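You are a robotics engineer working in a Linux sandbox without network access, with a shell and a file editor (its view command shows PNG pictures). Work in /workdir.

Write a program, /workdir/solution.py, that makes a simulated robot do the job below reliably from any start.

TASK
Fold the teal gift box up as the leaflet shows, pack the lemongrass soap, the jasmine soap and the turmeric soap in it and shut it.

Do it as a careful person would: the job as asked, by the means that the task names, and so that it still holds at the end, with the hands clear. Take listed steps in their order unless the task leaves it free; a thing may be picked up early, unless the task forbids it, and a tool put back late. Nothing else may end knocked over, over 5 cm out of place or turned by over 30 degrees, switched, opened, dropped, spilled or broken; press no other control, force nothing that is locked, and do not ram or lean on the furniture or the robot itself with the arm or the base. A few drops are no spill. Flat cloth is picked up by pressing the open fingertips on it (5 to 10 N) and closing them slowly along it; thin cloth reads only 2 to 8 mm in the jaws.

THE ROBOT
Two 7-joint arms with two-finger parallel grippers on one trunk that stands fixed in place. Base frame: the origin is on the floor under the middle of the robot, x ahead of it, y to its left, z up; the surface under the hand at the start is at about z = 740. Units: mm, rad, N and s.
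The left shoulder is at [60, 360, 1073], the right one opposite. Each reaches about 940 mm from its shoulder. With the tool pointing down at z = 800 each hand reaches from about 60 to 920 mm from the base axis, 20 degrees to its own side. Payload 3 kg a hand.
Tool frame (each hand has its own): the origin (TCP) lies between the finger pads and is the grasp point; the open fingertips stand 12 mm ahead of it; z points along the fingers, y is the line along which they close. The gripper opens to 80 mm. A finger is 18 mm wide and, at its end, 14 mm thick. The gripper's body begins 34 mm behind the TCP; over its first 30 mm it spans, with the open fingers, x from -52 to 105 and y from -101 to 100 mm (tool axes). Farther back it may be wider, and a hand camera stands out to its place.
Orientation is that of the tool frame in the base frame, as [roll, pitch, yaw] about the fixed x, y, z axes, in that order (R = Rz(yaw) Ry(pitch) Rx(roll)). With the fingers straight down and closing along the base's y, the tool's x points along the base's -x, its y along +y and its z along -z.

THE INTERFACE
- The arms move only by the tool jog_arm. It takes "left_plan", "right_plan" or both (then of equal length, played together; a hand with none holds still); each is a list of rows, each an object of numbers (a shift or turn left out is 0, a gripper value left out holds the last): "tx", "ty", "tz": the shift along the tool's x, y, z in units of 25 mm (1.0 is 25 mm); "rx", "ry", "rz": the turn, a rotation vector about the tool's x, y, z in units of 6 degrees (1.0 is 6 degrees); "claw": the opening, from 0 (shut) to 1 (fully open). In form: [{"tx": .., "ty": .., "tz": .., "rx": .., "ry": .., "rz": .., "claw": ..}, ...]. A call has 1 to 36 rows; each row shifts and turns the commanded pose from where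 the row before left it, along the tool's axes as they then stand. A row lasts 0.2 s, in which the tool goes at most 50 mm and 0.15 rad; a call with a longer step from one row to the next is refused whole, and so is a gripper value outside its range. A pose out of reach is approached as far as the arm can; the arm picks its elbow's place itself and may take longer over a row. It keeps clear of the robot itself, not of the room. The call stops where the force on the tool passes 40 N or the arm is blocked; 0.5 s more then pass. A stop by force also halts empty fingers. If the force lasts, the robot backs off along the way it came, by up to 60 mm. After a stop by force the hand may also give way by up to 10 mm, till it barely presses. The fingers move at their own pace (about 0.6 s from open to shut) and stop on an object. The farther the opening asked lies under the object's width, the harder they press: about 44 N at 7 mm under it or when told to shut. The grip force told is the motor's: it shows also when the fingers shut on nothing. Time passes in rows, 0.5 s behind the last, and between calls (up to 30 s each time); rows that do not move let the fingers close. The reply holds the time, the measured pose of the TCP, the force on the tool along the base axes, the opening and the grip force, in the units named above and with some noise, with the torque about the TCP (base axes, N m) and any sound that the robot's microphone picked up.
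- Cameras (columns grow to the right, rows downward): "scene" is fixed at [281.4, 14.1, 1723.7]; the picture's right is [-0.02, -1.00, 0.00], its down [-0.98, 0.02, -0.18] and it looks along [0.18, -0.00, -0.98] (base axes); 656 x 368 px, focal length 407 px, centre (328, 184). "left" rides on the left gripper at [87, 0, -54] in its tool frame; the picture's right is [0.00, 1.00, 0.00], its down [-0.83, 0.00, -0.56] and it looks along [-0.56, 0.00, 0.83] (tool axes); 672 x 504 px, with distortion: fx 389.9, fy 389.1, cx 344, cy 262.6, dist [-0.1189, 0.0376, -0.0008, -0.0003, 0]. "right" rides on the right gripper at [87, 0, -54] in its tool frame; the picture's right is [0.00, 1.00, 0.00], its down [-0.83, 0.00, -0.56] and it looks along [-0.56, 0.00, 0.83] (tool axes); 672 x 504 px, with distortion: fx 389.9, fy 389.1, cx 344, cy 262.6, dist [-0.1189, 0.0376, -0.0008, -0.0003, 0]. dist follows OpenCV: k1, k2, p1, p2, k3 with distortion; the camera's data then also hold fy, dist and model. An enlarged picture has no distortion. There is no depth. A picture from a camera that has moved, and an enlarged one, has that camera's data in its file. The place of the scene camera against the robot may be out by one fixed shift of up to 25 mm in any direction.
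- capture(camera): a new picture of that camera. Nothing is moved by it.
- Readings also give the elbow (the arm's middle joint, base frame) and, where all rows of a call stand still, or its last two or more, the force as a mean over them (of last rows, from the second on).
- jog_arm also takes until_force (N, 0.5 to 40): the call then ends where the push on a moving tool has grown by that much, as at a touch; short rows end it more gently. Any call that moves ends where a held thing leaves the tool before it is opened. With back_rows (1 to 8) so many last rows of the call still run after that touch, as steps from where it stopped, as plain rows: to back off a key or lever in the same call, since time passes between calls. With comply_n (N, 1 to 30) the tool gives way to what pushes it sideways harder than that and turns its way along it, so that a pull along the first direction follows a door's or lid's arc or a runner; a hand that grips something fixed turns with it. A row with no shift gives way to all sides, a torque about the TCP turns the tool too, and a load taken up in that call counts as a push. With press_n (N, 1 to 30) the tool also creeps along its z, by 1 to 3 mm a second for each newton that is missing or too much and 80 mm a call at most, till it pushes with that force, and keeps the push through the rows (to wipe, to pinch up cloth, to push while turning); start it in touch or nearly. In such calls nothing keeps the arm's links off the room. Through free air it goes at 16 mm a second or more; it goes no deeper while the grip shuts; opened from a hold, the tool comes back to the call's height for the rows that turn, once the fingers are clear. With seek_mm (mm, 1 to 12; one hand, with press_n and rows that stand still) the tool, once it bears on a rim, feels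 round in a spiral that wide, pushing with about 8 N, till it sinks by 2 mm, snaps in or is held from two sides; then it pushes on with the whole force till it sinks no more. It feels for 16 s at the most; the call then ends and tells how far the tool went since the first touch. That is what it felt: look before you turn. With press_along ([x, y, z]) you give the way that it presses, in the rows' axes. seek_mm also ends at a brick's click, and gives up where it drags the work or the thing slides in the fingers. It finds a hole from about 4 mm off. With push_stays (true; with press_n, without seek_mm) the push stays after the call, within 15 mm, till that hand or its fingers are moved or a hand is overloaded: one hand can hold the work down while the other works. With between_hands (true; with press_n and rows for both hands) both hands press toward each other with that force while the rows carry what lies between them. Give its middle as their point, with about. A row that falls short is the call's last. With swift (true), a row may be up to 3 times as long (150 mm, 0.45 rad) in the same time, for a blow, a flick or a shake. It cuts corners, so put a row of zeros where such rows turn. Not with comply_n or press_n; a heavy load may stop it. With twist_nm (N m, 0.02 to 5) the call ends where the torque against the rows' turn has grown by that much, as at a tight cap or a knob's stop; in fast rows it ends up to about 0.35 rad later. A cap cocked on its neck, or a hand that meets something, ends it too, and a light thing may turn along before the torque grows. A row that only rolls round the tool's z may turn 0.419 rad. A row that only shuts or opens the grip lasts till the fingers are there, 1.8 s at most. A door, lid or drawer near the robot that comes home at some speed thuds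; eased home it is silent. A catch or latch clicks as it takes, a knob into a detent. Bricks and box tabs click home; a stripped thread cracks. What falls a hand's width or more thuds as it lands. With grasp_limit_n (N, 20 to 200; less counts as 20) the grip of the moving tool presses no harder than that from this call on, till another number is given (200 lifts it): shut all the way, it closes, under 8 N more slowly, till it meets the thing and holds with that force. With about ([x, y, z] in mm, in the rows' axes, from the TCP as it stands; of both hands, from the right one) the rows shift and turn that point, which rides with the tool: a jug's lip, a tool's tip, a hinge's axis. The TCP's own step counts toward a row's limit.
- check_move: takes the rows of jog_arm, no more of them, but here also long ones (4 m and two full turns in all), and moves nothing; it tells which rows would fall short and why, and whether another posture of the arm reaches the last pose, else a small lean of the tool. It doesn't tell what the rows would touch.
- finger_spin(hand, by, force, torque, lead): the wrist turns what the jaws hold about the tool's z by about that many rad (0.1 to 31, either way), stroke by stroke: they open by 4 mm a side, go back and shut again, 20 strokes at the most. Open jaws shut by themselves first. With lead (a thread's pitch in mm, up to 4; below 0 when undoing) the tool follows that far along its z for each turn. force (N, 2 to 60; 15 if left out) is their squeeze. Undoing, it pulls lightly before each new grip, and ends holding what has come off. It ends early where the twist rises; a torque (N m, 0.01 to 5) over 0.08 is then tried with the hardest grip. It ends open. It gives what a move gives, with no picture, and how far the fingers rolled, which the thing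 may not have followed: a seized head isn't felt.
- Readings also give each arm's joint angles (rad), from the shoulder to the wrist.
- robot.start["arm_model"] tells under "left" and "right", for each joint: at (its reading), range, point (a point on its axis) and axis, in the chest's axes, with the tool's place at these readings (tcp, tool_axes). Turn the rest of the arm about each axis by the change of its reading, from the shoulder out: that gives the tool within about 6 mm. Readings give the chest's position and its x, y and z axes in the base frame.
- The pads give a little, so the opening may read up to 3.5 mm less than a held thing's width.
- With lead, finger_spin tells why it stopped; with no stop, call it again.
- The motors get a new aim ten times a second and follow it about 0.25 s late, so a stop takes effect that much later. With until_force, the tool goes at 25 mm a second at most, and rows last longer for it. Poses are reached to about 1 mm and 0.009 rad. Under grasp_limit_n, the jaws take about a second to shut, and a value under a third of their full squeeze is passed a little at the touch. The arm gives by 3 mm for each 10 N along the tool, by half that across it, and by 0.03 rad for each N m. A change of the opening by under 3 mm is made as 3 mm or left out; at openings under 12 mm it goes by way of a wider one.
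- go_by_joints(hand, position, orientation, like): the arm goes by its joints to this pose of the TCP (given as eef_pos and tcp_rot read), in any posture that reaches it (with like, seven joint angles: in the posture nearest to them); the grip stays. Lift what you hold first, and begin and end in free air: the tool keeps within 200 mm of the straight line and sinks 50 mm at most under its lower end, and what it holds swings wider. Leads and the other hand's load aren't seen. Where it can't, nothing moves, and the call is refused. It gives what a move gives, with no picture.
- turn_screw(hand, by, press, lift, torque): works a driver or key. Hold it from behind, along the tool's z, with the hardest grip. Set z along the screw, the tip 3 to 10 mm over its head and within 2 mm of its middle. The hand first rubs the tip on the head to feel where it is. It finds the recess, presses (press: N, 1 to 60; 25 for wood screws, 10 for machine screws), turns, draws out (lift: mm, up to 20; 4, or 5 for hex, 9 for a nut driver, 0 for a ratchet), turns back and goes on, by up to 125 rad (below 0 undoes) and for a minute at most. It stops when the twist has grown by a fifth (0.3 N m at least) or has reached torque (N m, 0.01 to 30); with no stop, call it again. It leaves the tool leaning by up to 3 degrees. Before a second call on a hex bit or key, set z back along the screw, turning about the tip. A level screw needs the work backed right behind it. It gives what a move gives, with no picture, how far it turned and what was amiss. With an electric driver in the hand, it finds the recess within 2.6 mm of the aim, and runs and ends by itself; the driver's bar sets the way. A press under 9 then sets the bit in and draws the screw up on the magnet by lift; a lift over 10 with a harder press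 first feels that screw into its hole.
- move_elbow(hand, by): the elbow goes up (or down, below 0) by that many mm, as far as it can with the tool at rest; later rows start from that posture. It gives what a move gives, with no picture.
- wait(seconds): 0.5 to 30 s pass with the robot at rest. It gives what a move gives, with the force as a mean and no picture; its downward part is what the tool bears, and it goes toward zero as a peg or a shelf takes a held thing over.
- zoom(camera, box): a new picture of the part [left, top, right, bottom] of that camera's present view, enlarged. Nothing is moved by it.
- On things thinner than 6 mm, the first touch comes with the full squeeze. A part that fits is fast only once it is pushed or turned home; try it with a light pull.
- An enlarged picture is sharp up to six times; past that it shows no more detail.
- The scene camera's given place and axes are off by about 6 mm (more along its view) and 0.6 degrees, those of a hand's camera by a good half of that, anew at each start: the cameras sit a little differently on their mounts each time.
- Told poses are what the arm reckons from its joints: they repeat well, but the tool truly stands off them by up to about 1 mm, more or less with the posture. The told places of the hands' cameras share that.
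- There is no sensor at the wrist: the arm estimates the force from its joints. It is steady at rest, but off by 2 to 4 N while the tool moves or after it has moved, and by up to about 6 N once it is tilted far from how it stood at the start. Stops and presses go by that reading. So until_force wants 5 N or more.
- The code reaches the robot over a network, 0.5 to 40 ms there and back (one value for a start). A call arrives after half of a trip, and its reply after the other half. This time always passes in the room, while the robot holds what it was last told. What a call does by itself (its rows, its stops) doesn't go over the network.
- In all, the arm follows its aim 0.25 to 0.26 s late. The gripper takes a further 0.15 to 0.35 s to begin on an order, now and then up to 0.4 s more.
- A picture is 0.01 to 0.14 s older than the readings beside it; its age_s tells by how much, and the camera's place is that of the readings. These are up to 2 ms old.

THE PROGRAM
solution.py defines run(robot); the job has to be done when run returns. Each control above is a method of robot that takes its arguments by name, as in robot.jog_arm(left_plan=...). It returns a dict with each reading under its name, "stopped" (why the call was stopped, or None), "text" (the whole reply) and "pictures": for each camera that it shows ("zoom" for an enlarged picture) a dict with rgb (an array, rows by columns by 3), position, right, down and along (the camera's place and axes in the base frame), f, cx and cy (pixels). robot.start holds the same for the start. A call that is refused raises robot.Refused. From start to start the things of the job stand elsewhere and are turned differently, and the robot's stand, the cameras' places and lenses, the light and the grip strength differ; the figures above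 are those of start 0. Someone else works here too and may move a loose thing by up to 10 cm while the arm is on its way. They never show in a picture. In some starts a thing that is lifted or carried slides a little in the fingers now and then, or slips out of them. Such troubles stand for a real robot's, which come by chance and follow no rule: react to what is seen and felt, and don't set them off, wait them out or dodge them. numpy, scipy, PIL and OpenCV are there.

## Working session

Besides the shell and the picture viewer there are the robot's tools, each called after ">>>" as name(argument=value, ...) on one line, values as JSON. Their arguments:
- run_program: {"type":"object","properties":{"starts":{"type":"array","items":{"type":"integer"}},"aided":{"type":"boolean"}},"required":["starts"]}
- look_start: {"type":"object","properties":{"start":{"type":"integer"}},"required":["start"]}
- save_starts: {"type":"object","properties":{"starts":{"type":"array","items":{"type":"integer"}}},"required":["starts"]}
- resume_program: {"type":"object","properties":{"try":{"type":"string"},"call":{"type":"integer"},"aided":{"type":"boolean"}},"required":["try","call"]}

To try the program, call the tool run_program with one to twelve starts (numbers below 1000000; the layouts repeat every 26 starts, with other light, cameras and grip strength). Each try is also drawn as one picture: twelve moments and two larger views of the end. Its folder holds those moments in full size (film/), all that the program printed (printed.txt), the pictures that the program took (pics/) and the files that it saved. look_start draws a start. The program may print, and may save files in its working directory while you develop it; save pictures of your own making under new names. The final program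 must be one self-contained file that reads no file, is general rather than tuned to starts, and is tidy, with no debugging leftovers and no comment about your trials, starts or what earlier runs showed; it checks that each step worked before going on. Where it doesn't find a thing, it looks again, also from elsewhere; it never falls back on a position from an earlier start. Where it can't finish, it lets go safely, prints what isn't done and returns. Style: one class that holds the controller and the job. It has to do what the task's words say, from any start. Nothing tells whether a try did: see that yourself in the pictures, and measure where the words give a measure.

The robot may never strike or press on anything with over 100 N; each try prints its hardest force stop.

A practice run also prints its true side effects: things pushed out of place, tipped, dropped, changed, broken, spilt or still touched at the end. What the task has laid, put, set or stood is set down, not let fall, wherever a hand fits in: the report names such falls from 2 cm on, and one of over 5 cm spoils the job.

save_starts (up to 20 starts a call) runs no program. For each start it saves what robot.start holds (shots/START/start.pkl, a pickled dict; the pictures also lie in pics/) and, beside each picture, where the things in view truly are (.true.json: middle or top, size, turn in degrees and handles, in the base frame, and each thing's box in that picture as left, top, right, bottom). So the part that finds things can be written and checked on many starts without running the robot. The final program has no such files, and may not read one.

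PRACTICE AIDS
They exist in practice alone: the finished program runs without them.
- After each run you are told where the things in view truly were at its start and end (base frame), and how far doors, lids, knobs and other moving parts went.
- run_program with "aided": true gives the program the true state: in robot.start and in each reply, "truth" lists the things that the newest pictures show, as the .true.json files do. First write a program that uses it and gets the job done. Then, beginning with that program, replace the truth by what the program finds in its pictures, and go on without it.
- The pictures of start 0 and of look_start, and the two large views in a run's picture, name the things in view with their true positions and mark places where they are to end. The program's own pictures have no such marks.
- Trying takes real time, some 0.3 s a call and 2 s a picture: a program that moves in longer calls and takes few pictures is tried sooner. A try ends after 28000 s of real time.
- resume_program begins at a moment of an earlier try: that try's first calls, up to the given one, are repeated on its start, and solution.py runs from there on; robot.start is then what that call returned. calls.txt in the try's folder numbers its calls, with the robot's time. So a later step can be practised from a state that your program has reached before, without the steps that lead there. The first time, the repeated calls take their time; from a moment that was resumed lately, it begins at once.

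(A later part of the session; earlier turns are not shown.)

```bash
cd /workdir && grep -v "approach\|set_elbow\|stand_by\|stand_back" runs/093_start127/log.txt | head -80 | sed 's/ R\[[^e]*err/ err/' | cut -c1-170
```

```text
=== 8 fold the back wall (call 239)
-- top 64
   fit [247, 248] True [(117, 119), (187, 193)] [292.0 0.3 -0.0] err[-0.6 0.5 -0.2] sp[0.2 -1.3] RFE90/90
249 548s carry_tray:954<_fb:1488 L[-58.7 20.0 22.2]a90 F[-2 -0 1] w16/0 s2y221 err[-0.6 0.5 -0.2] 
250 549s pinch:1019<carry_tray:955 L[-58.7 20.0 22.2]a90 F[-2 -1 1] w9/28 s2y221 err[-0.2 0.7 -0.2] IW92
251 554s carry_tray:961<_fb:1488 L[28.2 20.2 119.7]a90 F[-4 1 6] w9/28 s18y289 err[-39.0 -0.2 0.0] t60 LID6 BW55
252 563s carry_tray:962<_fb:1488 L[27.9 20.2 119.3]a90 F[-3 2 6] w9/28 s18y289 err[-38.8 0.0 0.0] t60 
253 568s carry_tray:961<_fb:1488 L[-38.0 20.3 72.9]a90 F[-0 1 1] w9/28 s9y275 err[-6.0 0.2 0.0] t26 LID0 BW27 WT86 IW94
254 570s carry_tray:962<_fb:1488 L[-38.0 20.3 73.0]a90 F[0 1 1] w9/28 s9y275 err[-5.8 0.2 0.0] t26 
255 573s carry_tray:963<_fb:1488 L[-6.8 20.7 136.5]a90 F[-1 0 -2] w26/0 s3y292 err[1.2 0.2 0.0] 
256 577s _fb:1488<run:1384 L[-7.2 20.8 136.2]a90 F[-2 0 -2] w26/0 s3y292 err[1.2 0.2 0.0] 
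   fit [265, 266] False [(27, 224), (7, 118)] [291.0 0.0 0.0] err[1.2 0.2 0.0] sp[0.2 -1.3] RFE90/90
   read TILT 0/None BW 27/26.0
   fit [265, 266] True [(198, 207), (250, 255)] [289.3 -1.0 0.2] err[-0.5 -0.8 0.2] sp[0.1 -1.6] TILT0/0 BW27/26
   fit [271, 272, 274, 275] True [(247, 253), (382, 388)] [288.3 -0.8 0.1] err[-1.7 -0.8 0.1] sp[0.2 -1.3] TILT-1/0 BW25/26
   read TILT 0/None BW 24/26.0
   fit [271, 272, 274, 275] True [(238, 244), (383, 389)] [288.3 -0.7 0.1] err[-1.7 -0.7 0.1] sp[0.2 -1.3] TILT-1/0 BW25/26
   soap lemongrass [271, 272, 274, 275] True [385.6 364.5 154.9] err[-0.4 -0.5 -0.1] z12
   soap jasmine [271, 272, 274, 275] True [495.7 264.8 37.4] err[-1.3 -0.2 0.4] z12
   soap turmeric [271, 272, 274, 275] True [467.5 -222.0 80.9] err[-0.5 0.0 1.9] z12
   fit [279, 280] True [(82, 83), (182, 185)] [289.0 -0.8 0.1] err[-0.8 -0.6 0.1] sp[0.2 -1.2] TILT0/0 BW26/26
281 621s carry_tray:954<arrange:975 L[-58.2 19.6 23.0]a90 F[-0 1 2] w16/0 s2y221 err[-0.8 -0.6 0.1] 
282 622s pinch:1019<carry_tray:955 L[-58.1 19.5 23.3]a90 F[-1 0 2] w9/28 s2y221 err[-0.4 -0.6 -0.2] 
283 628s carry_tray:961<arrange:975 L[-59.3 18.5 22.6]a90 F[-4 0 4] w9/28 s2y225 err[0.6 0.2 -0.2] BW25
284 629s carry_tray:962<arrange:975 L[-59.3 18.5 22.6]a90 F[-4 0 5] w9/28 s2y225 err[0.6 0.2 -0.2] 
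285 633s carry_tray:963<arrange:975 L[-60.7 18.8 90.8]a90 F[-1 -2 -2] w26/0 s1y274 err[0.4 -0.2 -0.2] WT85
   fit [288, 289] True [(168, 169), (288, 291)] [349.1 0.2 0.2] err[-0.9 0.2 0.2] sp[-0.1 -1.4] TILT-0/0 BW24/25
   fit [298, 299] True [(182, 189), (236, 239)] [348.6 -0.6 0.2] err[-1.0 -0.8 0.0] sp[0.3 -1.3] TILT0/0 BW26/25
   read TILT 0/None BW 24/25.1
   fit [298, 299] True [(183, 189), (239, 242)] [348.6 -0.6 0.2] err[-1.0 -0.8 0.0] sp[0.4 -1.2] TILT0/0 BW26/25
-- top 70
   fit [307, 308] True [(80, 81), (184, 186)] [348.9 -0.0 0.1] err[-0.7 -0.2 -0.1] sp[0.4 -1.4] TILT0/0 BW25/25
309 682s carry_tray:954<_fb:1488 L[-58.1 19.9 22.4]a90 F[-1 -1 2] w18/0 s2y225 err[-0.7 -0.2 -0.1] 
310 683s pinch:1019<carry_tray:955 L[-58.0 19.9 22.7]a90 F[-1 -0 2] w9/28 s2y225 err[-0.5 -0.2 -0.1] IW96
311 688s carry_tray:961<_fb:1488 L[40.5 20.4 121.9]a90 F[-2 3 4] w9/28 s17y279 err[-43.6 -1.4 0.3] t67 LID3 RBE87 BW64 LBE87
312 697s carry_tray:962<_fb:1488 L[40.3 20.4 121.7]a90 F[-2 3 5] w9/28 s17y279 err[-43.4 -1.4 0.3] t67 
313 702s carry_tray:961<_fb:1488 L[-33.0 19.9 79.4]a90 F[0 1 1] w9/28 s7y272 err[-8.0 -0.2 0.0] t29 LID0 RBE85 BW31 LBE85
314 704s carry_tray:962<_fb:1488 L[-33.1 19.8 79.4]a90 F[0 1 1] w9/28 s8y272 err[-8.0 -0.2 0.0] t29 
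315 707s carry_tray:963<_fb:1488 L[0.9 20.0 140.7]a90 F[-2 1 -0] w26/0 s4y289 err[1.2 -0.4 -0.1] WT83
316 711s _fb:1488<run:1384 L[0.8 19.9 140.4]a90 F[-2 1 -0] w26/0 s4y289 err[1.2 -0.4 -0.1] 
   fit [325, 326] False [(32, 233), (5, 120)] [291.0 0.0 0.0] err[1.2 -0.4 -0.1] sp[0.4 -1.4] TILT32/0 BW32/30
   read TILT 0/None BW 30/30.5
   fit [325, 326] True [(188, 193), (255, 262)] [289.1 -0.2 0.2] err[-0.7 -0.6 0.1] sp[0.1 -1.7] TILT0/0 BW32/30
   fit [331, 332, 334, 335] True [(208, 216), (329, 334)] [288.4 0.1 0.1] err[-1.6 0.1 0.1] sp[0.3 -1.5] TILT-0/0 BW29/30
   read TILT 0/None BW 30/30.5
   fit [331, 332, 334, 335] True [(206, 214), (328, 333)] [288.3 0.1 0.1] err[-1.7 0.1 0.1] sp[0.3 -1.5] TILT-1/0 BW29/30
   soap lemongrass [331, 332, 334, 335] True [385.9 364.2 155.4] err[-0.1 -0.8 0.4] z12
   soap jasmine [331, 332, 334, 335] True [496.3 264.9 37.2] err[-0.7 -0.1 0.2] z12
   soap turmeric [331, 332, 334, 335] True [467.3 -221.5 80.2] err[-0.7 0.5 1.2] z12
   fit [339, 340] True [(81, 81), (161, 163)] [288.9 -0.2 0.0] err[-0.9 -0.5 -0.1] sp[0.1 -1.4] TILT0/0 BW31/30
341 754s carry_tray:954<arrange:975 L[-59.3 20.3 23.2]a90 F[0 -1 1] w17/0 s2y221 err[-0.9 -0.5 -0.1] 
342 755s pinch:1019<carry_tray:955 L[-59.2 20.3 23.3]a90 F[0 -0 1] w9/27 s2y221 err[0.1 -0.4 0.0] IW98
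343 761s carry_tray:961<arrange:975 L[-60.8 19.9 22.7]a90 F[-5 0 6] w9/28 s2y225 err[2.0 -0.2 0.0] BW30
344 762s carry_tray:962<arrange:975 L[-60.8 19.9 22.7]a90 F[-5 -0 7] w9/28 s2y225 err[2.0 -0.2 0.0] 
345 766s carry_tray:963<arrange:975 L[-61.1 20.0 90.7]a90 F[0 -1 -1] w26/0 s1y275 err[1.8 -0.8 0.0] 
   fit [348, 349] True [(160, 164), (227, 233)] [347.0 0.1 0.2] err[-1.0 -0.9 0.2] sp[0.2 -1.2] TILT-0/0 BW29/30
   fit [358, 359] True [(192, 195), (235, 237)] [347.0 -0.1 0.1] err[-1.2 -0.9 0.1] sp[0.3 -1.2] TILT0/0 BW30/30
   read TILT 0/None BW 30/29.7
   fit [358, 359] True [(192, 195), (232, 235)] [347.0 -0.1 0.1] err[-1.2 -0.9 0.1] sp[0.3 -1.3] TILT0/0 BW30/30
-- top 76
   fit [367, 368] True [(80, 81), (181, 182)] [347.3 0.3 0.0] err[-0.9 -0.5 0.0] sp[-0.0 -1.3] TILT0/0 BW30/30
369 815s carry_tray:954<_fb:1488 L[-58.3 20.1 22.7]a90 F[-0 0 1] w18/0 s3y226 err[-0.9 -0.5 0.0] 
370 816s pinch:1019<carry_tray:955 L[-58.3 20.1 22.9]a90 F[-0 0 1] w9/28 s2y226 err[-0.9 -0.3 -0.1] 
371 822s carry_tray:961<_fb:1488 L[53.1 20.5 124.2]a90 F[-2 4 5] w9/28 s19y280 err[-49.6 -1.0 0.3] t73 LID3 RBE88 BW70 LBE88
372 830s carry_tray:962<_fb:1488 L[52.8 20.5 124.0]a90 F[-3 4 5] w9/28 s19y280 err[-49.4 -1.0 0.3] t73 
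373 836s carry_tray:961<_fb:1488 L[-28.7 20.7 82.7]a90 F[0 0 1] w9/28 s8y275 err[-10.6 -0.8 -0.2] t32 LID0 RBE85 BW35 LBE85
374 837s carry_tray:962<_fb:1488 L[-28.7 20.8 82.7]a90 F[0 1 1] w9/28 s8y275 err[-10.4 -0.8 -0.2] t32 
375 840s carry_tray:963<_fb:1488 L[8.8 20.6 142.0]a90 F[-1 1 -0] w26/0 s5y289 err[-12.4 -1.2 -0.2] t35 WT81
376 844s _fb:1488<run:1384 L[8.6 20.6 141.9]a90 F[-1 1 -0] w26/0 s5y289 err[-12.4 -1.2 -0.2] t35 
   fit [385, 386] True [(240, 241), (152, 154)] [291.6 0.9 0.2] err[-14.5 -0.3 -0.2] sp[0.0 -1.3] TILT35/0 BW36/35
   read TILT 36/None BW 36/34.8
   fit [385, 386] True [(238, 239), (153, 156)] [291.6 1.0 0.2] err[-14.5 -0.3 -0.2] sp[0.0 -1.3] TILT35/0 BW36/35
-- top 82
   fit [394, 395] True [(127, 132), (157, 164)] [291.9 1.7 -0.0] err[-11.5 0.5 -0.2] sp[0.0 -1.4] TILT35/0 BW36/35
396 878s carry_tray:954<_fb:1488 L[-24.6 20.4 87.9]a90 F[1 1 1] w16/0 s-0y242 err[-11.5 0.5 -0.2] t35 
397 880s pinch:1019<carry_tray:955 L[-24.6 20.4 87.9]a90 F[1 1 1] w9/28 s-0y242 err[-11.7 0.5 -0.2] t35 IW100
398 885s carry_tray:961<_fb:1488 L[65.1 20.5 124.3]a90 F[-3 3 7] w9/28 s-1y208 err[-53.8 0.2 0.0] t80 LID2 RBE89 BW78 LBE88
399 894s carry_tray:962<_fb:1488 L[65.1 20.5 124.3]a90 F[-3 3 7] w9/28 s-1y208 err[-53.8 0.2 0.0] t80 
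400 899s carry_tray:961<_fb:1488 L[-24.8 19.6 88.3]a90 F[0 2 2] w9/28 s0y243 err[-11.0 1.8 0.0] t35 LID0 RBE85 BW39 LBE85
401 901s carry_tray:962<_fb:1488 L[-24.8 19.7 88.3]a90 F[0 2 2] w9/28 s0y243 err[-11.0 1.8 0.0] t35 
```

```bash
cd /workdir && ls && ls src tools && wc -l src/*.py && cat src/job.py
```

```text
pics
py
runs
shots
solution.py
src
start0
tools
v
src:
final_086.py
job.py
job_075.py
job_078.py
job_080.py
job_081.py
job_086.py
job_air.py
job_v0.py
t_exp.py
t_exp2.py
t_log.py
t_opt.py
t_survey.py
t_x.py

tools:
__pycache__
base0.py
build.py
cal.py
chain.py
dev.py
dry.py
ed.py
edges.py
fittest.py
fk.py
geo.py
iktest.py
lay.py
lifts.sh
mont.py
off.py
poses.json
rect.py
sheet.py
soaptest.py
tr.sh
  1355 src/final_086.py
  1393 src/job.py
  1298 src/job_075.py
  1325 src/job_078.py
  1334 src/job_080.py
  1351 src/job_081.py
  1357 src/job_086.py
  1416 src/job_air.py
   589 src/job_v0.py
    13 src/t_exp.py
     7 src/t_exp2.py
    86 src/t_log.py
     1 src/t_opt.py
     7 src/t_survey.py
     5 src/t_x.py
 11537 total
"""Fold the teal gift box, pack the three soaps into it and shut it.

Lengths are in mm and angles in degrees.  The box's frame has its origin under the middle
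of the box's floor, u towards the lid, v to the left and z up from the table.  A hand's pose
is (x, y, z, azimuth, lean x, lean y): the middle of its fingertips, the direction in which
its camera stands out, and how far its wrist leans from the vertical.
"""
import re

import cv2
import numpy as np
from scipy.optimize import least_squares, minimize
from scipy.spatial.transform import Rotation

TABLE = 740.0
BOARD = 3.0             # thickness of the card
TIP = 12.4              # from the TCP to the fingertips
FINGER = 13.5           # thickness of a fingertip
SPRING = 3.1            # N for each mm that the arm is told to sink into something firm
SIDE = {"left": 1, "right": -1}
OTHER = {"left": "right", "right": "left"}
BASE = (0.0, 0.0, 0.0)  # the base frame as a place (x, y, yaw)
STILL = {}

# The flat blank.  Each panel has a parent and a convex outline whose first edge is its crease.
# The floor turns about its back edge when the tray is tipped.
PANELS = {
    "floor": (None, [(61.5, -96.5), (61.5, 96.5), (-61.5, 96.5), (-61.5, -96.5)]),
    "front wall": ("floor", [(-61.5, -98), (-61.5, 98), (-100.5, 98), (-100.5, -98)]),
    "wall top": ("front wall", [(-100.5, -93.5), (-100.5, 93.5), (-107.5, 93.5), (-107.5, -93.5)]),
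    "inner wall": ("wall top", [(-107.5, -93.5), (-107.5, 93.5), (-144, 90.5), (-144, -90.5)]),
    "back wall": ("floor", [(61.5, -96.5), (61.5, 96.5), (100.5, 96.5), (100.5, -96.5)]),
    "lid": ("back wall", [(100.5, -92), (100.5, 92), (213.5, 92), (213.5, -92)]),
    "flap": ("lid", [(213.5, -86), (213.5, 86), (243, 75.5), (243, -75.5)]),
}
PAIRED_PANELS = {
    "{} side": ("floor", [(-58.5, 96.5), (58.5, 96.5), (58.5, 135.5), (-58.5, 135.5)]),
    "{} front ear": ("{} side", [(-58.2, 100), (-58.2, 133.5), (-87.7, 133.5), (-107.7, 124), (-107.7, 100)]),
    "{} back ear": ("{} side", [(58.2, 100), (58.2, 133.5), (85.2, 133.5), (105.2, 124), (105.2, 100)]),
    "{} wing": ("lid", [(108, 92), (208, 92), (195, 122.5), (142, 122.5), (130, 116.5), (120.5, 110),
                        (113, 103), (109, 97)]),
    "{} tab": ("inner wall", [(-144, 36), (-144, 69), (-147, 67.5), (-147, 37.5)]),
}
PANELS.update({name.format(hand): (parent.format(hand), [(u, sign * v) for u, v in outline])
               for hand, sign in SIDE.items() for name, (parent, outline) in PAIRED_PANELS.items()})
MIDDLE = 48.0           # u of the flat blank's middle

# Kinds of pixel and their colours as (ln red/green, ln blue/green).
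WOOD, TEAL, WHITE, GREEN, ORANGE, DARK, HIDDEN = range(7)
COLOURS = np.array([(0.36, -0.54), (-0.95, 0.0), (0.03, -0.07), (-0.8, -0.95), (0.62, -1.15)], np.float32)
BOX_WORTH = np.float32([-1, 1, -0.5, 0, 0, 0, 0])  # how far each kind speaks for the box being there

# Each soap's colour and the v of its place in the box, in the order of packing.
SOAPS = {"lemongrass": (GREEN, 0.0), "jasmine": (WHITE, 54.0), "turmeric": (ORANGE, -54.0)}
SOAP_U = 3.0
SOAP_LENGTH, SOAP_WIDTH, SOAP_HEIGHT, SOAP_BAND = 68.0, 44.0, 24.0, 26.0
# The ways to grip a soap, the best first: the span between the fingers and how far they open for it.
END_GRIPS = [(SOAP_LENGTH, 80), (SOAP_LENGTH, 75)]
ALL_GRIPS = [(SOAP_WIDTH, 80), (SOAP_LENGTH, 80), (SOAP_WIDTH, 56)]

# Card springs back, so a crease is bent beyond its angle.  For each kind of panel: the angle
# that it should keep, how much less will do, and how far it is bent at first and at most.
CREASES = {"side": (86, 5, 159, 168), "ear": (86, 14, 146, 148), "wing": (95, 7, 165, 174),
           "flap": (54, 12, 112, 140)}
KEPT = 0.66             # the share of any further bending that a crease keeps

# The shapes in which the front wall and the lid come to rest, from flat to finished.
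FRONT = ("front wall", "wall top", "inner wall")
FRONT_STATES = [dict(zip(FRONT, (wall, *curl))) for wall in (0, 4, 8, 12, 17, 24, 32, 40, 50)
                for curl in ((0, 0), (7, 0), (14, 3), (22, 6), (22, 20), (38, 10), (52, 8), (55, 28), (55, 45), (55, 62))]
FRONT_STATES.append(dict(zip(FRONT, (90, 87, 92))))
BACK_STATES = [{"floor": tipped * wall, "back wall": wall} for tipped in (1, 0) for wall in range(0, 58, 3)]
LID_STATES = [{"back wall": wall, "lid": lid, "flap": 88 if lid > 85 else 54}
              for wall in (40, 48, 56, 88) for lid in range(0, 97, 8)]

# The hand's fingers, body and camera as blocks: from and to along its azimuth, half width, height over the fingertips.
HAND = np.array([(-9, 9, FINGER, 0), (-19, 19, 101, 46), (-53, 107, 17, 55)])


def ray(angle):
    """The unit vector in a plane at this angle."""
    return np.array([np.cos(np.radians(angle)), np.sin(np.radians(angle))])


def wrap(angle, period=360):
    return (angle + period / 2) % period - period / 2


def turned(vector):
    """The rotation matrix of a rotation vector in degrees."""
    return Rotation.from_rotvec(np.radians(vector)).as_matrix()


def unit(vectors):
    return vectors / np.linalg.norm(vectors, axis=-1, keepdims=True)


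def placed(place, points):
    """Points (u, v) of the frame at place (x, y, yaw), in the base frame."""
    return np.asarray(points, float) @ turned((0, 0, place[2]))[:2, :2].T + place[:2]


def within(place, points):
    """Points (x, y) of the base frame, in the frame at place."""
    return (np.asarray(points, float) - place[:2]) @ turned((0, 0, place[2]))[:2, :2]


def attitude(pose):
    """The tool's axes at a pose."""
    return turned((-pose[5], pose[4], 0)) @ turned((0, 0, pose[3])) @ np.diag([1.0, -1.0, -1.0])


def pose_of(hand, tip, axes):
    """The pose that has the fingertips at a point and the tool along these axes."""
    tilt = np.degrees(np.arccos(np.clip(-axes[2, 2], -1, 1)))
    lean = -tilt * axes[:2, 2] / max(np.hypot(*axes[:2, 2]), 1e-9)
    across = turned((lean[1], -lean[0], 0)) @ axes[:, 0]
    middle = 135 * SIDE[hand]
    return np.array([*tip, middle + wrap(np.degrees(np.arctan2(across[1], across[0])) - middle), *lean])


def on_lid(wall, lid, along, out=BOARD / 2):
    """The (u, z) of a point on the lid's outside, at these angles of the back wall and the lid."""
    return (61.5, BOARD / 2) + 39 * ray(wall) + along * ray(wall + lid) + out * ray(wall + lid - 90)


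class GiftBoxJob:
    def __init__(self, robot):
        self.robot = robot
        self.troubles = (RuntimeError, robot.Refused)
        self.reading = robot.start
        self.arm_model = robot.start["arm_model"]
        self.split = np.zeros(2)                              # how far each arm truly stands off the mean of both
        self.aim = {hand: self.pose(hand) for hand in SIDE}
        self.mount = {hand: np.zeros(6) for hand in SIDE}     # each hand camera's shift and turn
        self.calibrated = False
        self.front_edge = None                                # x of the table's near edge
        self.far_edge = None                                  # (y, x) along the far end of the free table
        self.place = np.zeros(3)                              # the box's (x, y, yaw)
        self.angle = dict.fromkeys(PANELS, 0.0)
        self.creased = []                                     # the panels whose angles are followed
        self.bend = {kind: crease[2] for kind, crease in CREASES.items()}
        self.preload = {**dict.fromkeys(PANELS, 2.5), "flap": 4.5}    # how far a finger is driven against an edge
        self.clicks = 0
        self.soaps = {}                                       # each soap's (x, y, yaw)
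        self.on_edge = {}                                     # whether it stands on its long edge
        self.packed = []
        self.load = None                                      # the hand that holds a soap, and where it took it
        self.build_model()

    # ------------------------------------------------------------------ moving

    def pose(self, hand):
        """The hand's measured pose."""
        axes = Rotation.from_euler("xyz", self.reading[hand + "_tcp_rot"]).as_matrix()
        tip = np.array(self.reading[hand + "_eef_pos"]) + TIP * axes[:, 2] + (*(SIDE[hand] * self.split), -TABLE)
        return pose_of(hand, tip, axes)

    def to(self, u, v, z, azimuth, lean=(0, 0), pace=35, claw=None, frame=None):
        """A step to a pose in the box's frame or in another, at so many mm a row."""
        frame = self.place if frame is None else frame
        pose = np.array([*placed(frame, (u, v)), z, azimuth + frame[2], *placed((0, 0, frame[2]), lean)])
        return {"pose": pose, "pace": pace, "claw": claw}

    @staticmethod
    def shifted(step, by, **changes):
        """The step, shifted along the base's axes."""
        return {**step, "pose": step["pose"] + np.r_[by, 0, 0, 0], **changes}

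    def spread(self, hand, steps):
        """Steps as one pose and opening for each row."""
        rows, last = [], self.aim[hand]
        for step in steps:
            pose = step.get("pose", last)
            change = pose - last
            turn = abs(change[3]) + np.hypot(*change[4:])
            count = int(np.ceil(max(1, np.linalg.norm(change[:3]) / step.get("pace", 35), turn / 8) - 1e-6))
            rows += [{"pose": last + change * (i + 1) / count, "claw": step.get("claw")} for i in range(count)]
            last = pose
        return rows

    def plan(self, hand, rows):
        """Rows of poses as jog_arm takes them; the hand's aim follows."""
        plan = []
        for row in rows:
            before, after = attitude(self.aim[hand]), attitude(row["pose"])
            shift = row["pose"][:3] - self.aim[hand][:3] - TIP * (after[:, 2] - before[:, 2])
            turn = np.degrees(Rotation.from_matrix(before.T @ after).as_rotvec())
            values = zip(("tx", "ty", "tz", "rx", "ry", "rz"), [*(before.T @ shift / 25), *(turn / 6)])
            plan.append({key: float(value) for key, value in values if abs(value) > 1e-7})
            if row["claw"] is not None:
                plan[-1]["claw"] = row["claw"] / 80
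            self.aim[hand] = row["pose"]
        return plan

    def move(self, steps, may_stop=False, **options):
        """Play the steps of one hand or of both together.

        A stop is an error unless may_stop is set; then its reason is returned.
        """
        while any(steps.values()):
            rows = {hand: self.spread(hand, path) for hand, path in steps.items()}
            count = min(36, max(map(len, rows.values())))
            plans = {hand + "_plan": (self.plan(hand, path[:count]) + [{}] * count)[:count]
                     for hand, path in rows.items()}
            self.reading = self.robot.jog_arm(**plans, **options)
            self.clicks += "".join(re.findall(r"heard:.*", self.reading["text"])).count("click")
            stop = self.reading["stopped"] or ("out of reach" in self.reading["text"] and "a pose is out of reach")
            if stop:
                self.aim.update({hand: self.pose(hand) for hand in rows})
                if may_stop:
                    return stop
                if "held thing" not in stop:
                    raise RuntimeError(stop)
                count = int(re.search(r"row (\d+)", stop).group(1)) - 1
            steps = {hand: path[count:] for hand, path in rows.items()}
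        return None

    def go(self, hand, *steps, **options):
        return self.move({hand: steps}, **options)

    def pause(self, seconds):
        self.reading = self.robot.wait(seconds=seconds)

    def ascent(self, hand, height, pace=25):
        """Steps that take the hand straight up, gently at first."""
        here = {"pose": self.aim[hand]}
        climb = height - here["pose"][2]
        if climb <= 1:
            return []
        return [self.shifted(here, (0, 0, min(climb, 12)), pace=4), self.shifted(here, (0, 0, climb), pace=pace)]

    def rise(self, hand, height, pace=25):
        self.go(hand, *self.ascent(hand, height, pace))

    def approach(self, hand, step, height=110):
        """Bring the hand over a step's pose at a safe height, then down to it."""
        climb = max(height - step["pose"][2], 0)
        self.go(hand, *self.ascent(hand, step["pose"][2] + climb), self.shifted(step, (0, 0, climb), pace=35))
        if np.linalg.norm((self.aim[hand] - self.pose(hand))[:3]) > 3:
            self.pause(0.5)
            self.aim[hand] = self.pose(hand)
        if climb:
            self.go(hand, self.shifted(step, (0, 0, min(climb, 40)), pace=25), {**step, "pace": 10})

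    def land(self, hand, step, force):
        """Set the fingertips slowly on a surface, which they touch at the step's pose, and press."""
        for _ in range(3):
            path = [self.shifted(step, (0, 0, z), pace=pace)
                    for z, pace in ((7, 10), (3, 2), (-1.2, 0.6), (-max(force / SPRING, 1.2), 1.5))]
            stop = self.go(hand, *path, STILL, STILL, may_stop=True)
            if self.pose(hand)[2] > step["pose"][2] + 8:
                break
            if not stop:
                return self.pose(hand)[2]
        raise RuntimeError(f"the {hand} hand finds no footing")

    def arm_shape(self, hand, joints):
        """The TCP, the tool's axes and the elbow's outward swing at these joint angles."""
        model = self.arm_model[hand]
        axes, origin, points = np.eye(3), np.array(self.reading["chest position"], float), []
        for point, axis, at, joint in zip(np.array(model["point"]), np.array(model["axis"]), model["at"], joints):
            points.append(axes @ point + origin)
            turn = turned(unit(axis) * np.degrees(joint - at))
            origin, axes = origin + axes @ (point - turn @ point), axes @ turn
        reach, elbow = unit(points[4] - points[0]), points[3] - points[0]
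        up = unit((0, 0, 1) - reach * reach[2])
        swing = np.degrees(np.arctan2(SIDE[hand] * elbow @ np.cross(up, reach), elbow @ up))
        return axes @ model["tcp"] + origin, axes @ np.array(model["tool_axes"]).T, swing

    def set_elbow(self, hand, y=None):
        """Turn the elbow out for work at a y near the middle, to keep the forearms apart; else up, clear of the walls."""
        joints = self.reading[hand + "_joint angles"]
        swing = 0 if y is None else np.interp(max(SIDE[hand] * y, SIDE[hand] * self.aim[hand][1]), (140, 300), (46, 0))
< truncated lines 341-1162 >
...st, claw=36), height=80)
        self.pinch(hand, f"{hand} {end} ear")
        self.go(hand, *map(at, np.arange(first + 7.5, final, 7.5)), at(final), STILL, STILL)
        self.pause(6)
        self.go(hand, *map(at, np.arange(final - 7.5, 87, -7.5)), at(87), {"claw": 30}, at(87, 60, 12))

    def front_step(self, out, z, pace=6, gap=0):
        """A step that puts the back of the right hand's farther finger so far out from the front wall's crease."""
        return self.to(-61.5 - out - FINGER - gap / 2, -58, z, -90, pace=pace, claw=gap)

    def front_rim(self):
        """How far out from the crease and how high over it the front wall's free edge is."""
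        return ray(np.cumsum([self.angle[name] for name in FRONT])) @ (39, 7, 39.5)

    def lift_front(self):
        """Bend the flat front wall till its edge stands clear of the table."""
        self.hold("left", 100, 28, 80, 26)
        self.lift_edge("right", "front wall", self.front_step, 85.5, [*range(2, 20, 2), *range(20, 57, 3)], sag=1 / 15)
        self.go("right", self.front_step(62, 75))
        self.angle.update(zip(FRONT, (12, 7, 0)))

    def unroll_front(self):
        """Press a front wall that has curled up without locking flat again."""
        def at(u, z):
            return self.to(u, -28, z, -90, pace=6, claw=0)

        self.hold("left", 125, 50, 80, 26)
        self.approach("right", at(-10, 30))
        self.go("right", at(-95, 30), at(-116, 20), at(-125, BOARD + 1), STILL, until_force=20)
        self.pause(10)
        self.angle.update(zip(FRONT, (12, 22, 6)))

    def fold_front(self):
        """Raise the front wall by its edge, roll it over the ears and push its tabs home."""
        rim, gap = self.front_rim(), 30

        def behind(angle):
            out, z = min(82.5 - angle / 15, np.hypot(*rim) - 4) * ray(angle) + 1.5 * ray(angle - 90)
            return self.front_step(out, max(z - 9.5, 1.5), gap=gap)

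        def rolled(wall, curl):
            out, z = 39 * ray(wall) + 7 * ray(wall + 0.58 * curl) + 23.5 * ray(wall + curl) + 1.5 * ray(wall + curl - 90)
            return self.front_step(out, z + 1.5, gap=gap)

        def astride(u, z):
            return self.to(u, -58, z, -90, pace=3 if z > 10 else 2)

        self.hold("left", 100, 28, 80, 26)
        self.approach("right", self.front_step(rim[0] + 10, max(rim[1] - 16, 1.5), gap=gap))
        self.go("right", *map(behind, np.arange(np.degrees(np.arctan2(*rim[::-1])), 66, 4)), behind(68), STILL)
        self.go("right", *map(rolled, (62, 70, 77, 83, 86, 86, 86), (25, 28, 33, 42, 55, 66, 76)), STILL)
        self.go("right", rolled(86, 90), *map(astride, (-54.5, -51.5, -49.5, -49), (40, 28, 15, 6)), STILL, until_force=25)
        self.push_tabs_home()

    def push_tabs_home(self):
        """Squeeze the inner wall upright with both hands, for its tabs drag on the floor, then press on its top."""
        def at(hand, u, z, pace, claw=None):
            return self.to(u, SIDE[hand] * 58, z, SIDE[hand] * 90, (0, 5 * (hand == "left")), pace=pace, claw=claw)

        self.rise("left", 70)
        self.go("left", at("left", 90, 70, 20, claw=40), at("left", -49.5, 70, 25), STILL, at("left", -49.5, 9, 6))
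        self.clicks = 0
        for gap in (24, 18, 13, 0, 0):
            self.move({hand: [at(hand, -63 + max(gap, 10) / 2, 8.5, 2, gap), *[STILL] * 4] for hand in SIDE}, may_stop=True)
        if max(self.reading[hand + "_grip_width"] for hand in SIDE) < 5:
            raise RuntimeError("the front wall has slipped off the finger")
        self.go("left", {"claw": 22}, STILL, at("left", -58, 54, 8), at("left", -52, 54, 8, claw=0), STILL,
                at("left", -52, 46, 2))
        for left, right in ((38, 6), (35, 3), (32, 0), (31, -4)):
            steps = {"left": [at("left", -52, left, 1), STILL, STILL], "right": [at("right", -58, right, 1), STILL, STILL]}
            if self.move(steps, may_stop=True) or self.clicks >= 2:
                break
        self.go("right", at("right", -58, 7, 3), {"claw": 22 if self.clicks else 70}, STILL, at("right", -58, 90, 8))
        if self.clicks:
            self.go("left", at("left", -52, 31.5, 1), STILL, STILL, may_stop=True)
        self.rise("left", 90, pace=8)
        self.angle.update({f"{side} front ear": 90 for side in SIDE})
        self.angle.update(FRONT_STATES[-1 if self.clicks else -2])

    def fold_back(self):
        """Fold the back wall by tipping the tray on end while the table keeps the lid flat; the box stays on its lid."""
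        x = self.station("lid")
        self.carry_tray((x, 0, 0), (92, 20), (41, 1), slant=np.interp(x, (370, 460), (0, 28)))   # the slant spares reach
        self.angle.update({"floor": 45, "back wall": 45})

    def set_down(self):
        self.carry_tray((self.station("floor"), 0, 0), (0, 1))

    def rest_on(self, stance):
        """See to it that the box, with its back wall folded, rests on its lid or on its floor."""
        for _ in range(4):
            if self.stance() != stance:
                self.settle(BACK_STATES, upset=not self.attempt(self.fold_back if stance == "lid" else self.set_down))
        if self.stance() != stance:
            raise RuntimeError(f"the box does not come to rest on its {stance}")
        if stance == "floor":
            self.angle["floor"] = 0
            self.creased.remove("floor")

    def fold_wing(self, hand):
        sign = SIDE[hand]
        self.rest_on("lid")
        self.fold_up(hand, f"{hand} wing", np.array([179, sign * 92]), sign * 180, 21, 8,
                     (136, -sign * 22, 56), (136, -sign * 56, 56))

    def fold_flap(self):
        """Crease the flap only lightly: its spring against the front wall is what keeps the lid shut."""
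        self.rest_on("lid")
        self.fold_up("left", "flap", np.array([213.5, 26]), 90, 21, 2, (143, -50, 68, 26))

    def crease(self, name, fold, *args):
        """Fold a panel, further each time, till it keeps its angle."""
        kind = name.split()[-1]
        wanted, slack, _, most = CREASES[kind]
        for _ in range(5):
            folded = self.attempt(fold, *args)
            if folded:
                self.angle[name] = wanted
            self.settle([{name: angle} for angle in range(0, 126, 3)], upset=not folded)
            if self.angle[name] >= wanted - slack:
                return
            if folded and self.angle[name] > wanted / 2:
                self.bend[kind] = min(most, self.bend[kind] + (wanted - self.angle[name]) / KEPT)
        raise RuntimeError(f"the {name} does not stay folded")

    def lock_front(self):
        action = None
        for _ in range(10):
            if action == self.fold_front and self.angle["wall top"] + self.angle["inner wall"] > 35:
                action = self.unroll_front
            else:
                action = self.fold_front if self.front_rim()[1] > 12 else self.lift_front
            self.settle(FRONT_STATES, upset=not self.attempt(action))
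            if self.locked():
                self.angle.update(FRONT_STATES[-1])
                self.creased = [name for name in self.creased if name not in FRONT]
                return
        raise RuntimeError("the front wall's tabs do not catch")

    def locked(self):
        return self.angle["front wall"] > 80 and self.angle["wall top"] + self.angle["inner wall"] > 160

    # ------------------------------------------------------------------ packing and shutting

    def place_soap(self, name):
        hand = self.grasp(name, END_GRIPS, 13)
        if self.on_edge[name]:
            self.put_aside(hand, name)
            return
        sign, v = SIDE[hand], SOAPS[name][1]

        def at(v, z, u=SOAP_U):
            return self.to(u, v, z, sign * 90, pace=25)

        here = {"pose": self.aim[hand]}
        if self.in_tray(here["pose"][:2]):
            self.carry(hand, self.shifted(here, (0, 0, 46), pace=8))
        else:
            self.carry(hand, self.shifted(here, (0, 0, 32), pace=10), at(sign * 200, 45, 35), at(sign * 170, 61, 20))
            self.confirm()
        self.carry(hand, at(v, 61))
        self.put(hand, at(v, BOARD + 13), 73)

    def lies_packed(self, views, name):
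        spot = SOAP_U, SOAPS[name][1]
        if not self.find_soap(views, name, placed(self.place, spot)) or self.on_edge[name]:
            return False
        u, v = within(self.place, self.soaps[name][:2]) - spot
        return abs(u) < 28 and abs(v) < 7 and abs(wrap(self.soaps[name][2] - self.place[2], 180)) < 10

    def pack(self, name):
        """Lay a soap at its place in the box, and see to it that those before it are still at theirs."""
        due = [*self.packed, name]
        for _ in range(7):
            self.attempt(self.place_soap, self.loose()[0])
            views = self.settle()
            self.packed = [soap for soap in due if self.lies_packed(views, soap)]
            if self.packed == due:
                return
            self.settle(upset=True)
        raise RuntimeError(f"the {self.loose()[0]} soap does not get into the box")

    def close_lid(self):
        """Swing the lid over with the right hand while the left one stops the box and then tucks the flap in."""
        def tilted(point, roll, out, pace=8, claw=80):
            u, z = point + out * ray(-roll)
            return self.to(u, -22, z, -90, (roll, 0), pace=pace, claw=claw)

        def push(angle):
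            """A finger's back pushes the lid; the hand stays shut while the lid leans away, which spares reach."""
            wall, roll = np.interp(angle, (0, 48, 80, 100), (0, 48, 77, 90)), np.interp(angle, (70, 130), (10, 35))
            point = on_lid(wall, angle - wall, np.interp(angle, (60, 100, 140), (97, 90, 85)))
            if angle <= 75:
                point = on_lid(wall, angle - wall, 113) + (1.5 * ray(angle)[0], 0) - 16 * ray(90 - roll)
            gap = 0 if angle <= 75 else 80
            return tilted(point, roll, gap / 2 + FINGER, claw=gap)

        def rock(lid, pace=3):
            """One fingertip backs the back wall; the other bears on the lid."""
            heel = np.array([63.0, 25.0])
            return tilted(heel, np.degrees(np.arccos((heel - on_lid(90, lid, 0)) @ ray(lid) / 80)) - lid, -40, pace)

        def front(u, v, z, pace=35, claw=None, lean=30):
            return self.to(u, v, z, 180, (-lean, 0), pace=pace, claw=claw)

        def tuck(lid, flap, radius=22, back=0, pace=3):
            u, z = on_lid(90, lid, 113, 0) + radius * ray(90 + lid + flap) + 1.5 * ray(lid + flap)
            return front(u - 7.6 - back, 22, max(z, 51.5) - 4.4, pace)

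        def together(**steps):
            """Move both hands, each by as much farther as its arm has given way."""
            self.move({hand: [self.shifted(step, (self.aim[hand] - self.pose(hand))[:3] * (1, 0, 1)), STILL]
                       for hand, step in steps.items()})

        u, z = on_lid(self.angle["back wall"], self.angle["lid"], 113) - (61.5, 0)
        first = min(np.degrees(np.arctan2(z, u)) - 8, 94)
        self.set_elbow("left")
        start = push(first)
        self.approach("right", {**start, "pose": np.r_[start["pose"][:2], max(185, z + 70), start["pose"][3], 0, 0]})
        self.approach("left", front(-90, 0, 90, claw=70, lean=12))
        self.confirm()
        self.go("left", front(-85, 0, 20, 10), front(-71, 0, 12, 3))
        self.go("right", {**start, "pace": 15}, *map(push, np.arange(72, first, -6)[::-1]), STILL)
        self.go("right", {**push(max(88, first)), "pace": 20}, *[STILL] * 4, *map(push, range(95, 146, 5)))
        self.go("left", front(-100, 0, 20, claw=0), front(-100, 22, 70))
        self.go("right", rock(62, 4), rock(66), STILL)
        self.go("left", tuck(66, 35, back=30, pace=35), tuck(66, 35, pace=10))
        for lid, flap, radius in ((66, 55, 22), (66, 70, 22), (66, 85, 22), (66, 100, 22), (66, 112, 22), (66, 114, 22),
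                                  (69, 112, 23), (72, 109, 23), (74, 107, 21), (76, 105, 17), (78, 103, 14)):
            together(left=tuck(lid, flap, radius), right=rock(lid))
        self.go("left", front(-100, 22, 70, 10))
        for lid in (84, 87, 90, 92):
            self.go("right", rock(lid, 1), STILL)
        self.pause(6)
        self.go("right", rock(80, 2), STILL, self.shifted(rock(80), (15, 0, 40), pace=6), self.to(50, -100, 180, -90))
        self.go("left", front(-85, 22, 110, lean=12), self.to(30, 125, 175, 90, claw=80))
        self.angle.update({"back wall": 88, "lid": 92, "flap": 88})

    def shut(self):
        for _ in range(4):
            closed = self.attempt(self.close_lid)
            self.pause(5)
            self.settle(LID_STATES, upset=not closed)
            if self.is_shut():
                return
        raise RuntimeError("the lid does not stay shut")

    def is_shut(self):
        return self.angle["back wall"] > 80 and self.angle["back wall"] + self.angle["lid"] > 174

    # ------------------------------------------------------------------ the job

    def attempt(self, action, *args):
        """Try an action; if it runs into trouble, let go and tell so."""
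        try:
            action(*args)
        except self.troubles as trouble:
            print("Trying again:", trouble)
            self.let_go()
            return False
        return True

    def prepare(self):
        self.calibrate()
        self.settle(upset=True)

    def steps(self):
        """What is to be done: for each step its name, its method and the method's arguments."""
        def creases(fold, pattern, *cases):
            names = [pattern.format(*case) for case in cases]
            return [(f"fold the {name}", self.crease, name, fold, *case) for name, case in zip(names, cases)]

        hands = [(hand,) for hand in SIDE]
        return [("make room for the work", self.prepare),
                *creases(self.fold_side, "{} side", *hands),
                *creases(self.fold_ear, "{} {} ear", *((hand, end) for hand in SIDE for end in ("back", "front"))),
                ("lock the front wall", self.lock_front),
                ("fold the back wall", self.rest_on, "lid"),
                *creases(self.fold_wing, "{} wing", *hands),
                *creases(self.fold_flap, "flap", ()),
                ("stand the box on its floor", self.rest_on, "floor"),
                *((f"pack the {name} soap", self.pack, name) for name in SOAPS),
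                ("shut the lid", self.shut)]

    def run(self):
        steps = self.steps()
        for index, (_, method, *args) in enumerate(steps):
            try:
                method(*args)
            except self.troubles as trouble:
                print(f"Giving up: {trouble}. Not done:", "; ".join(step[0] for step in steps[index:]))
                self.attempt(self.let_go)
                return
        print("The box is folded, packed and shut.")


def run(robot):
    GiftBoxJob(robot).run()
```

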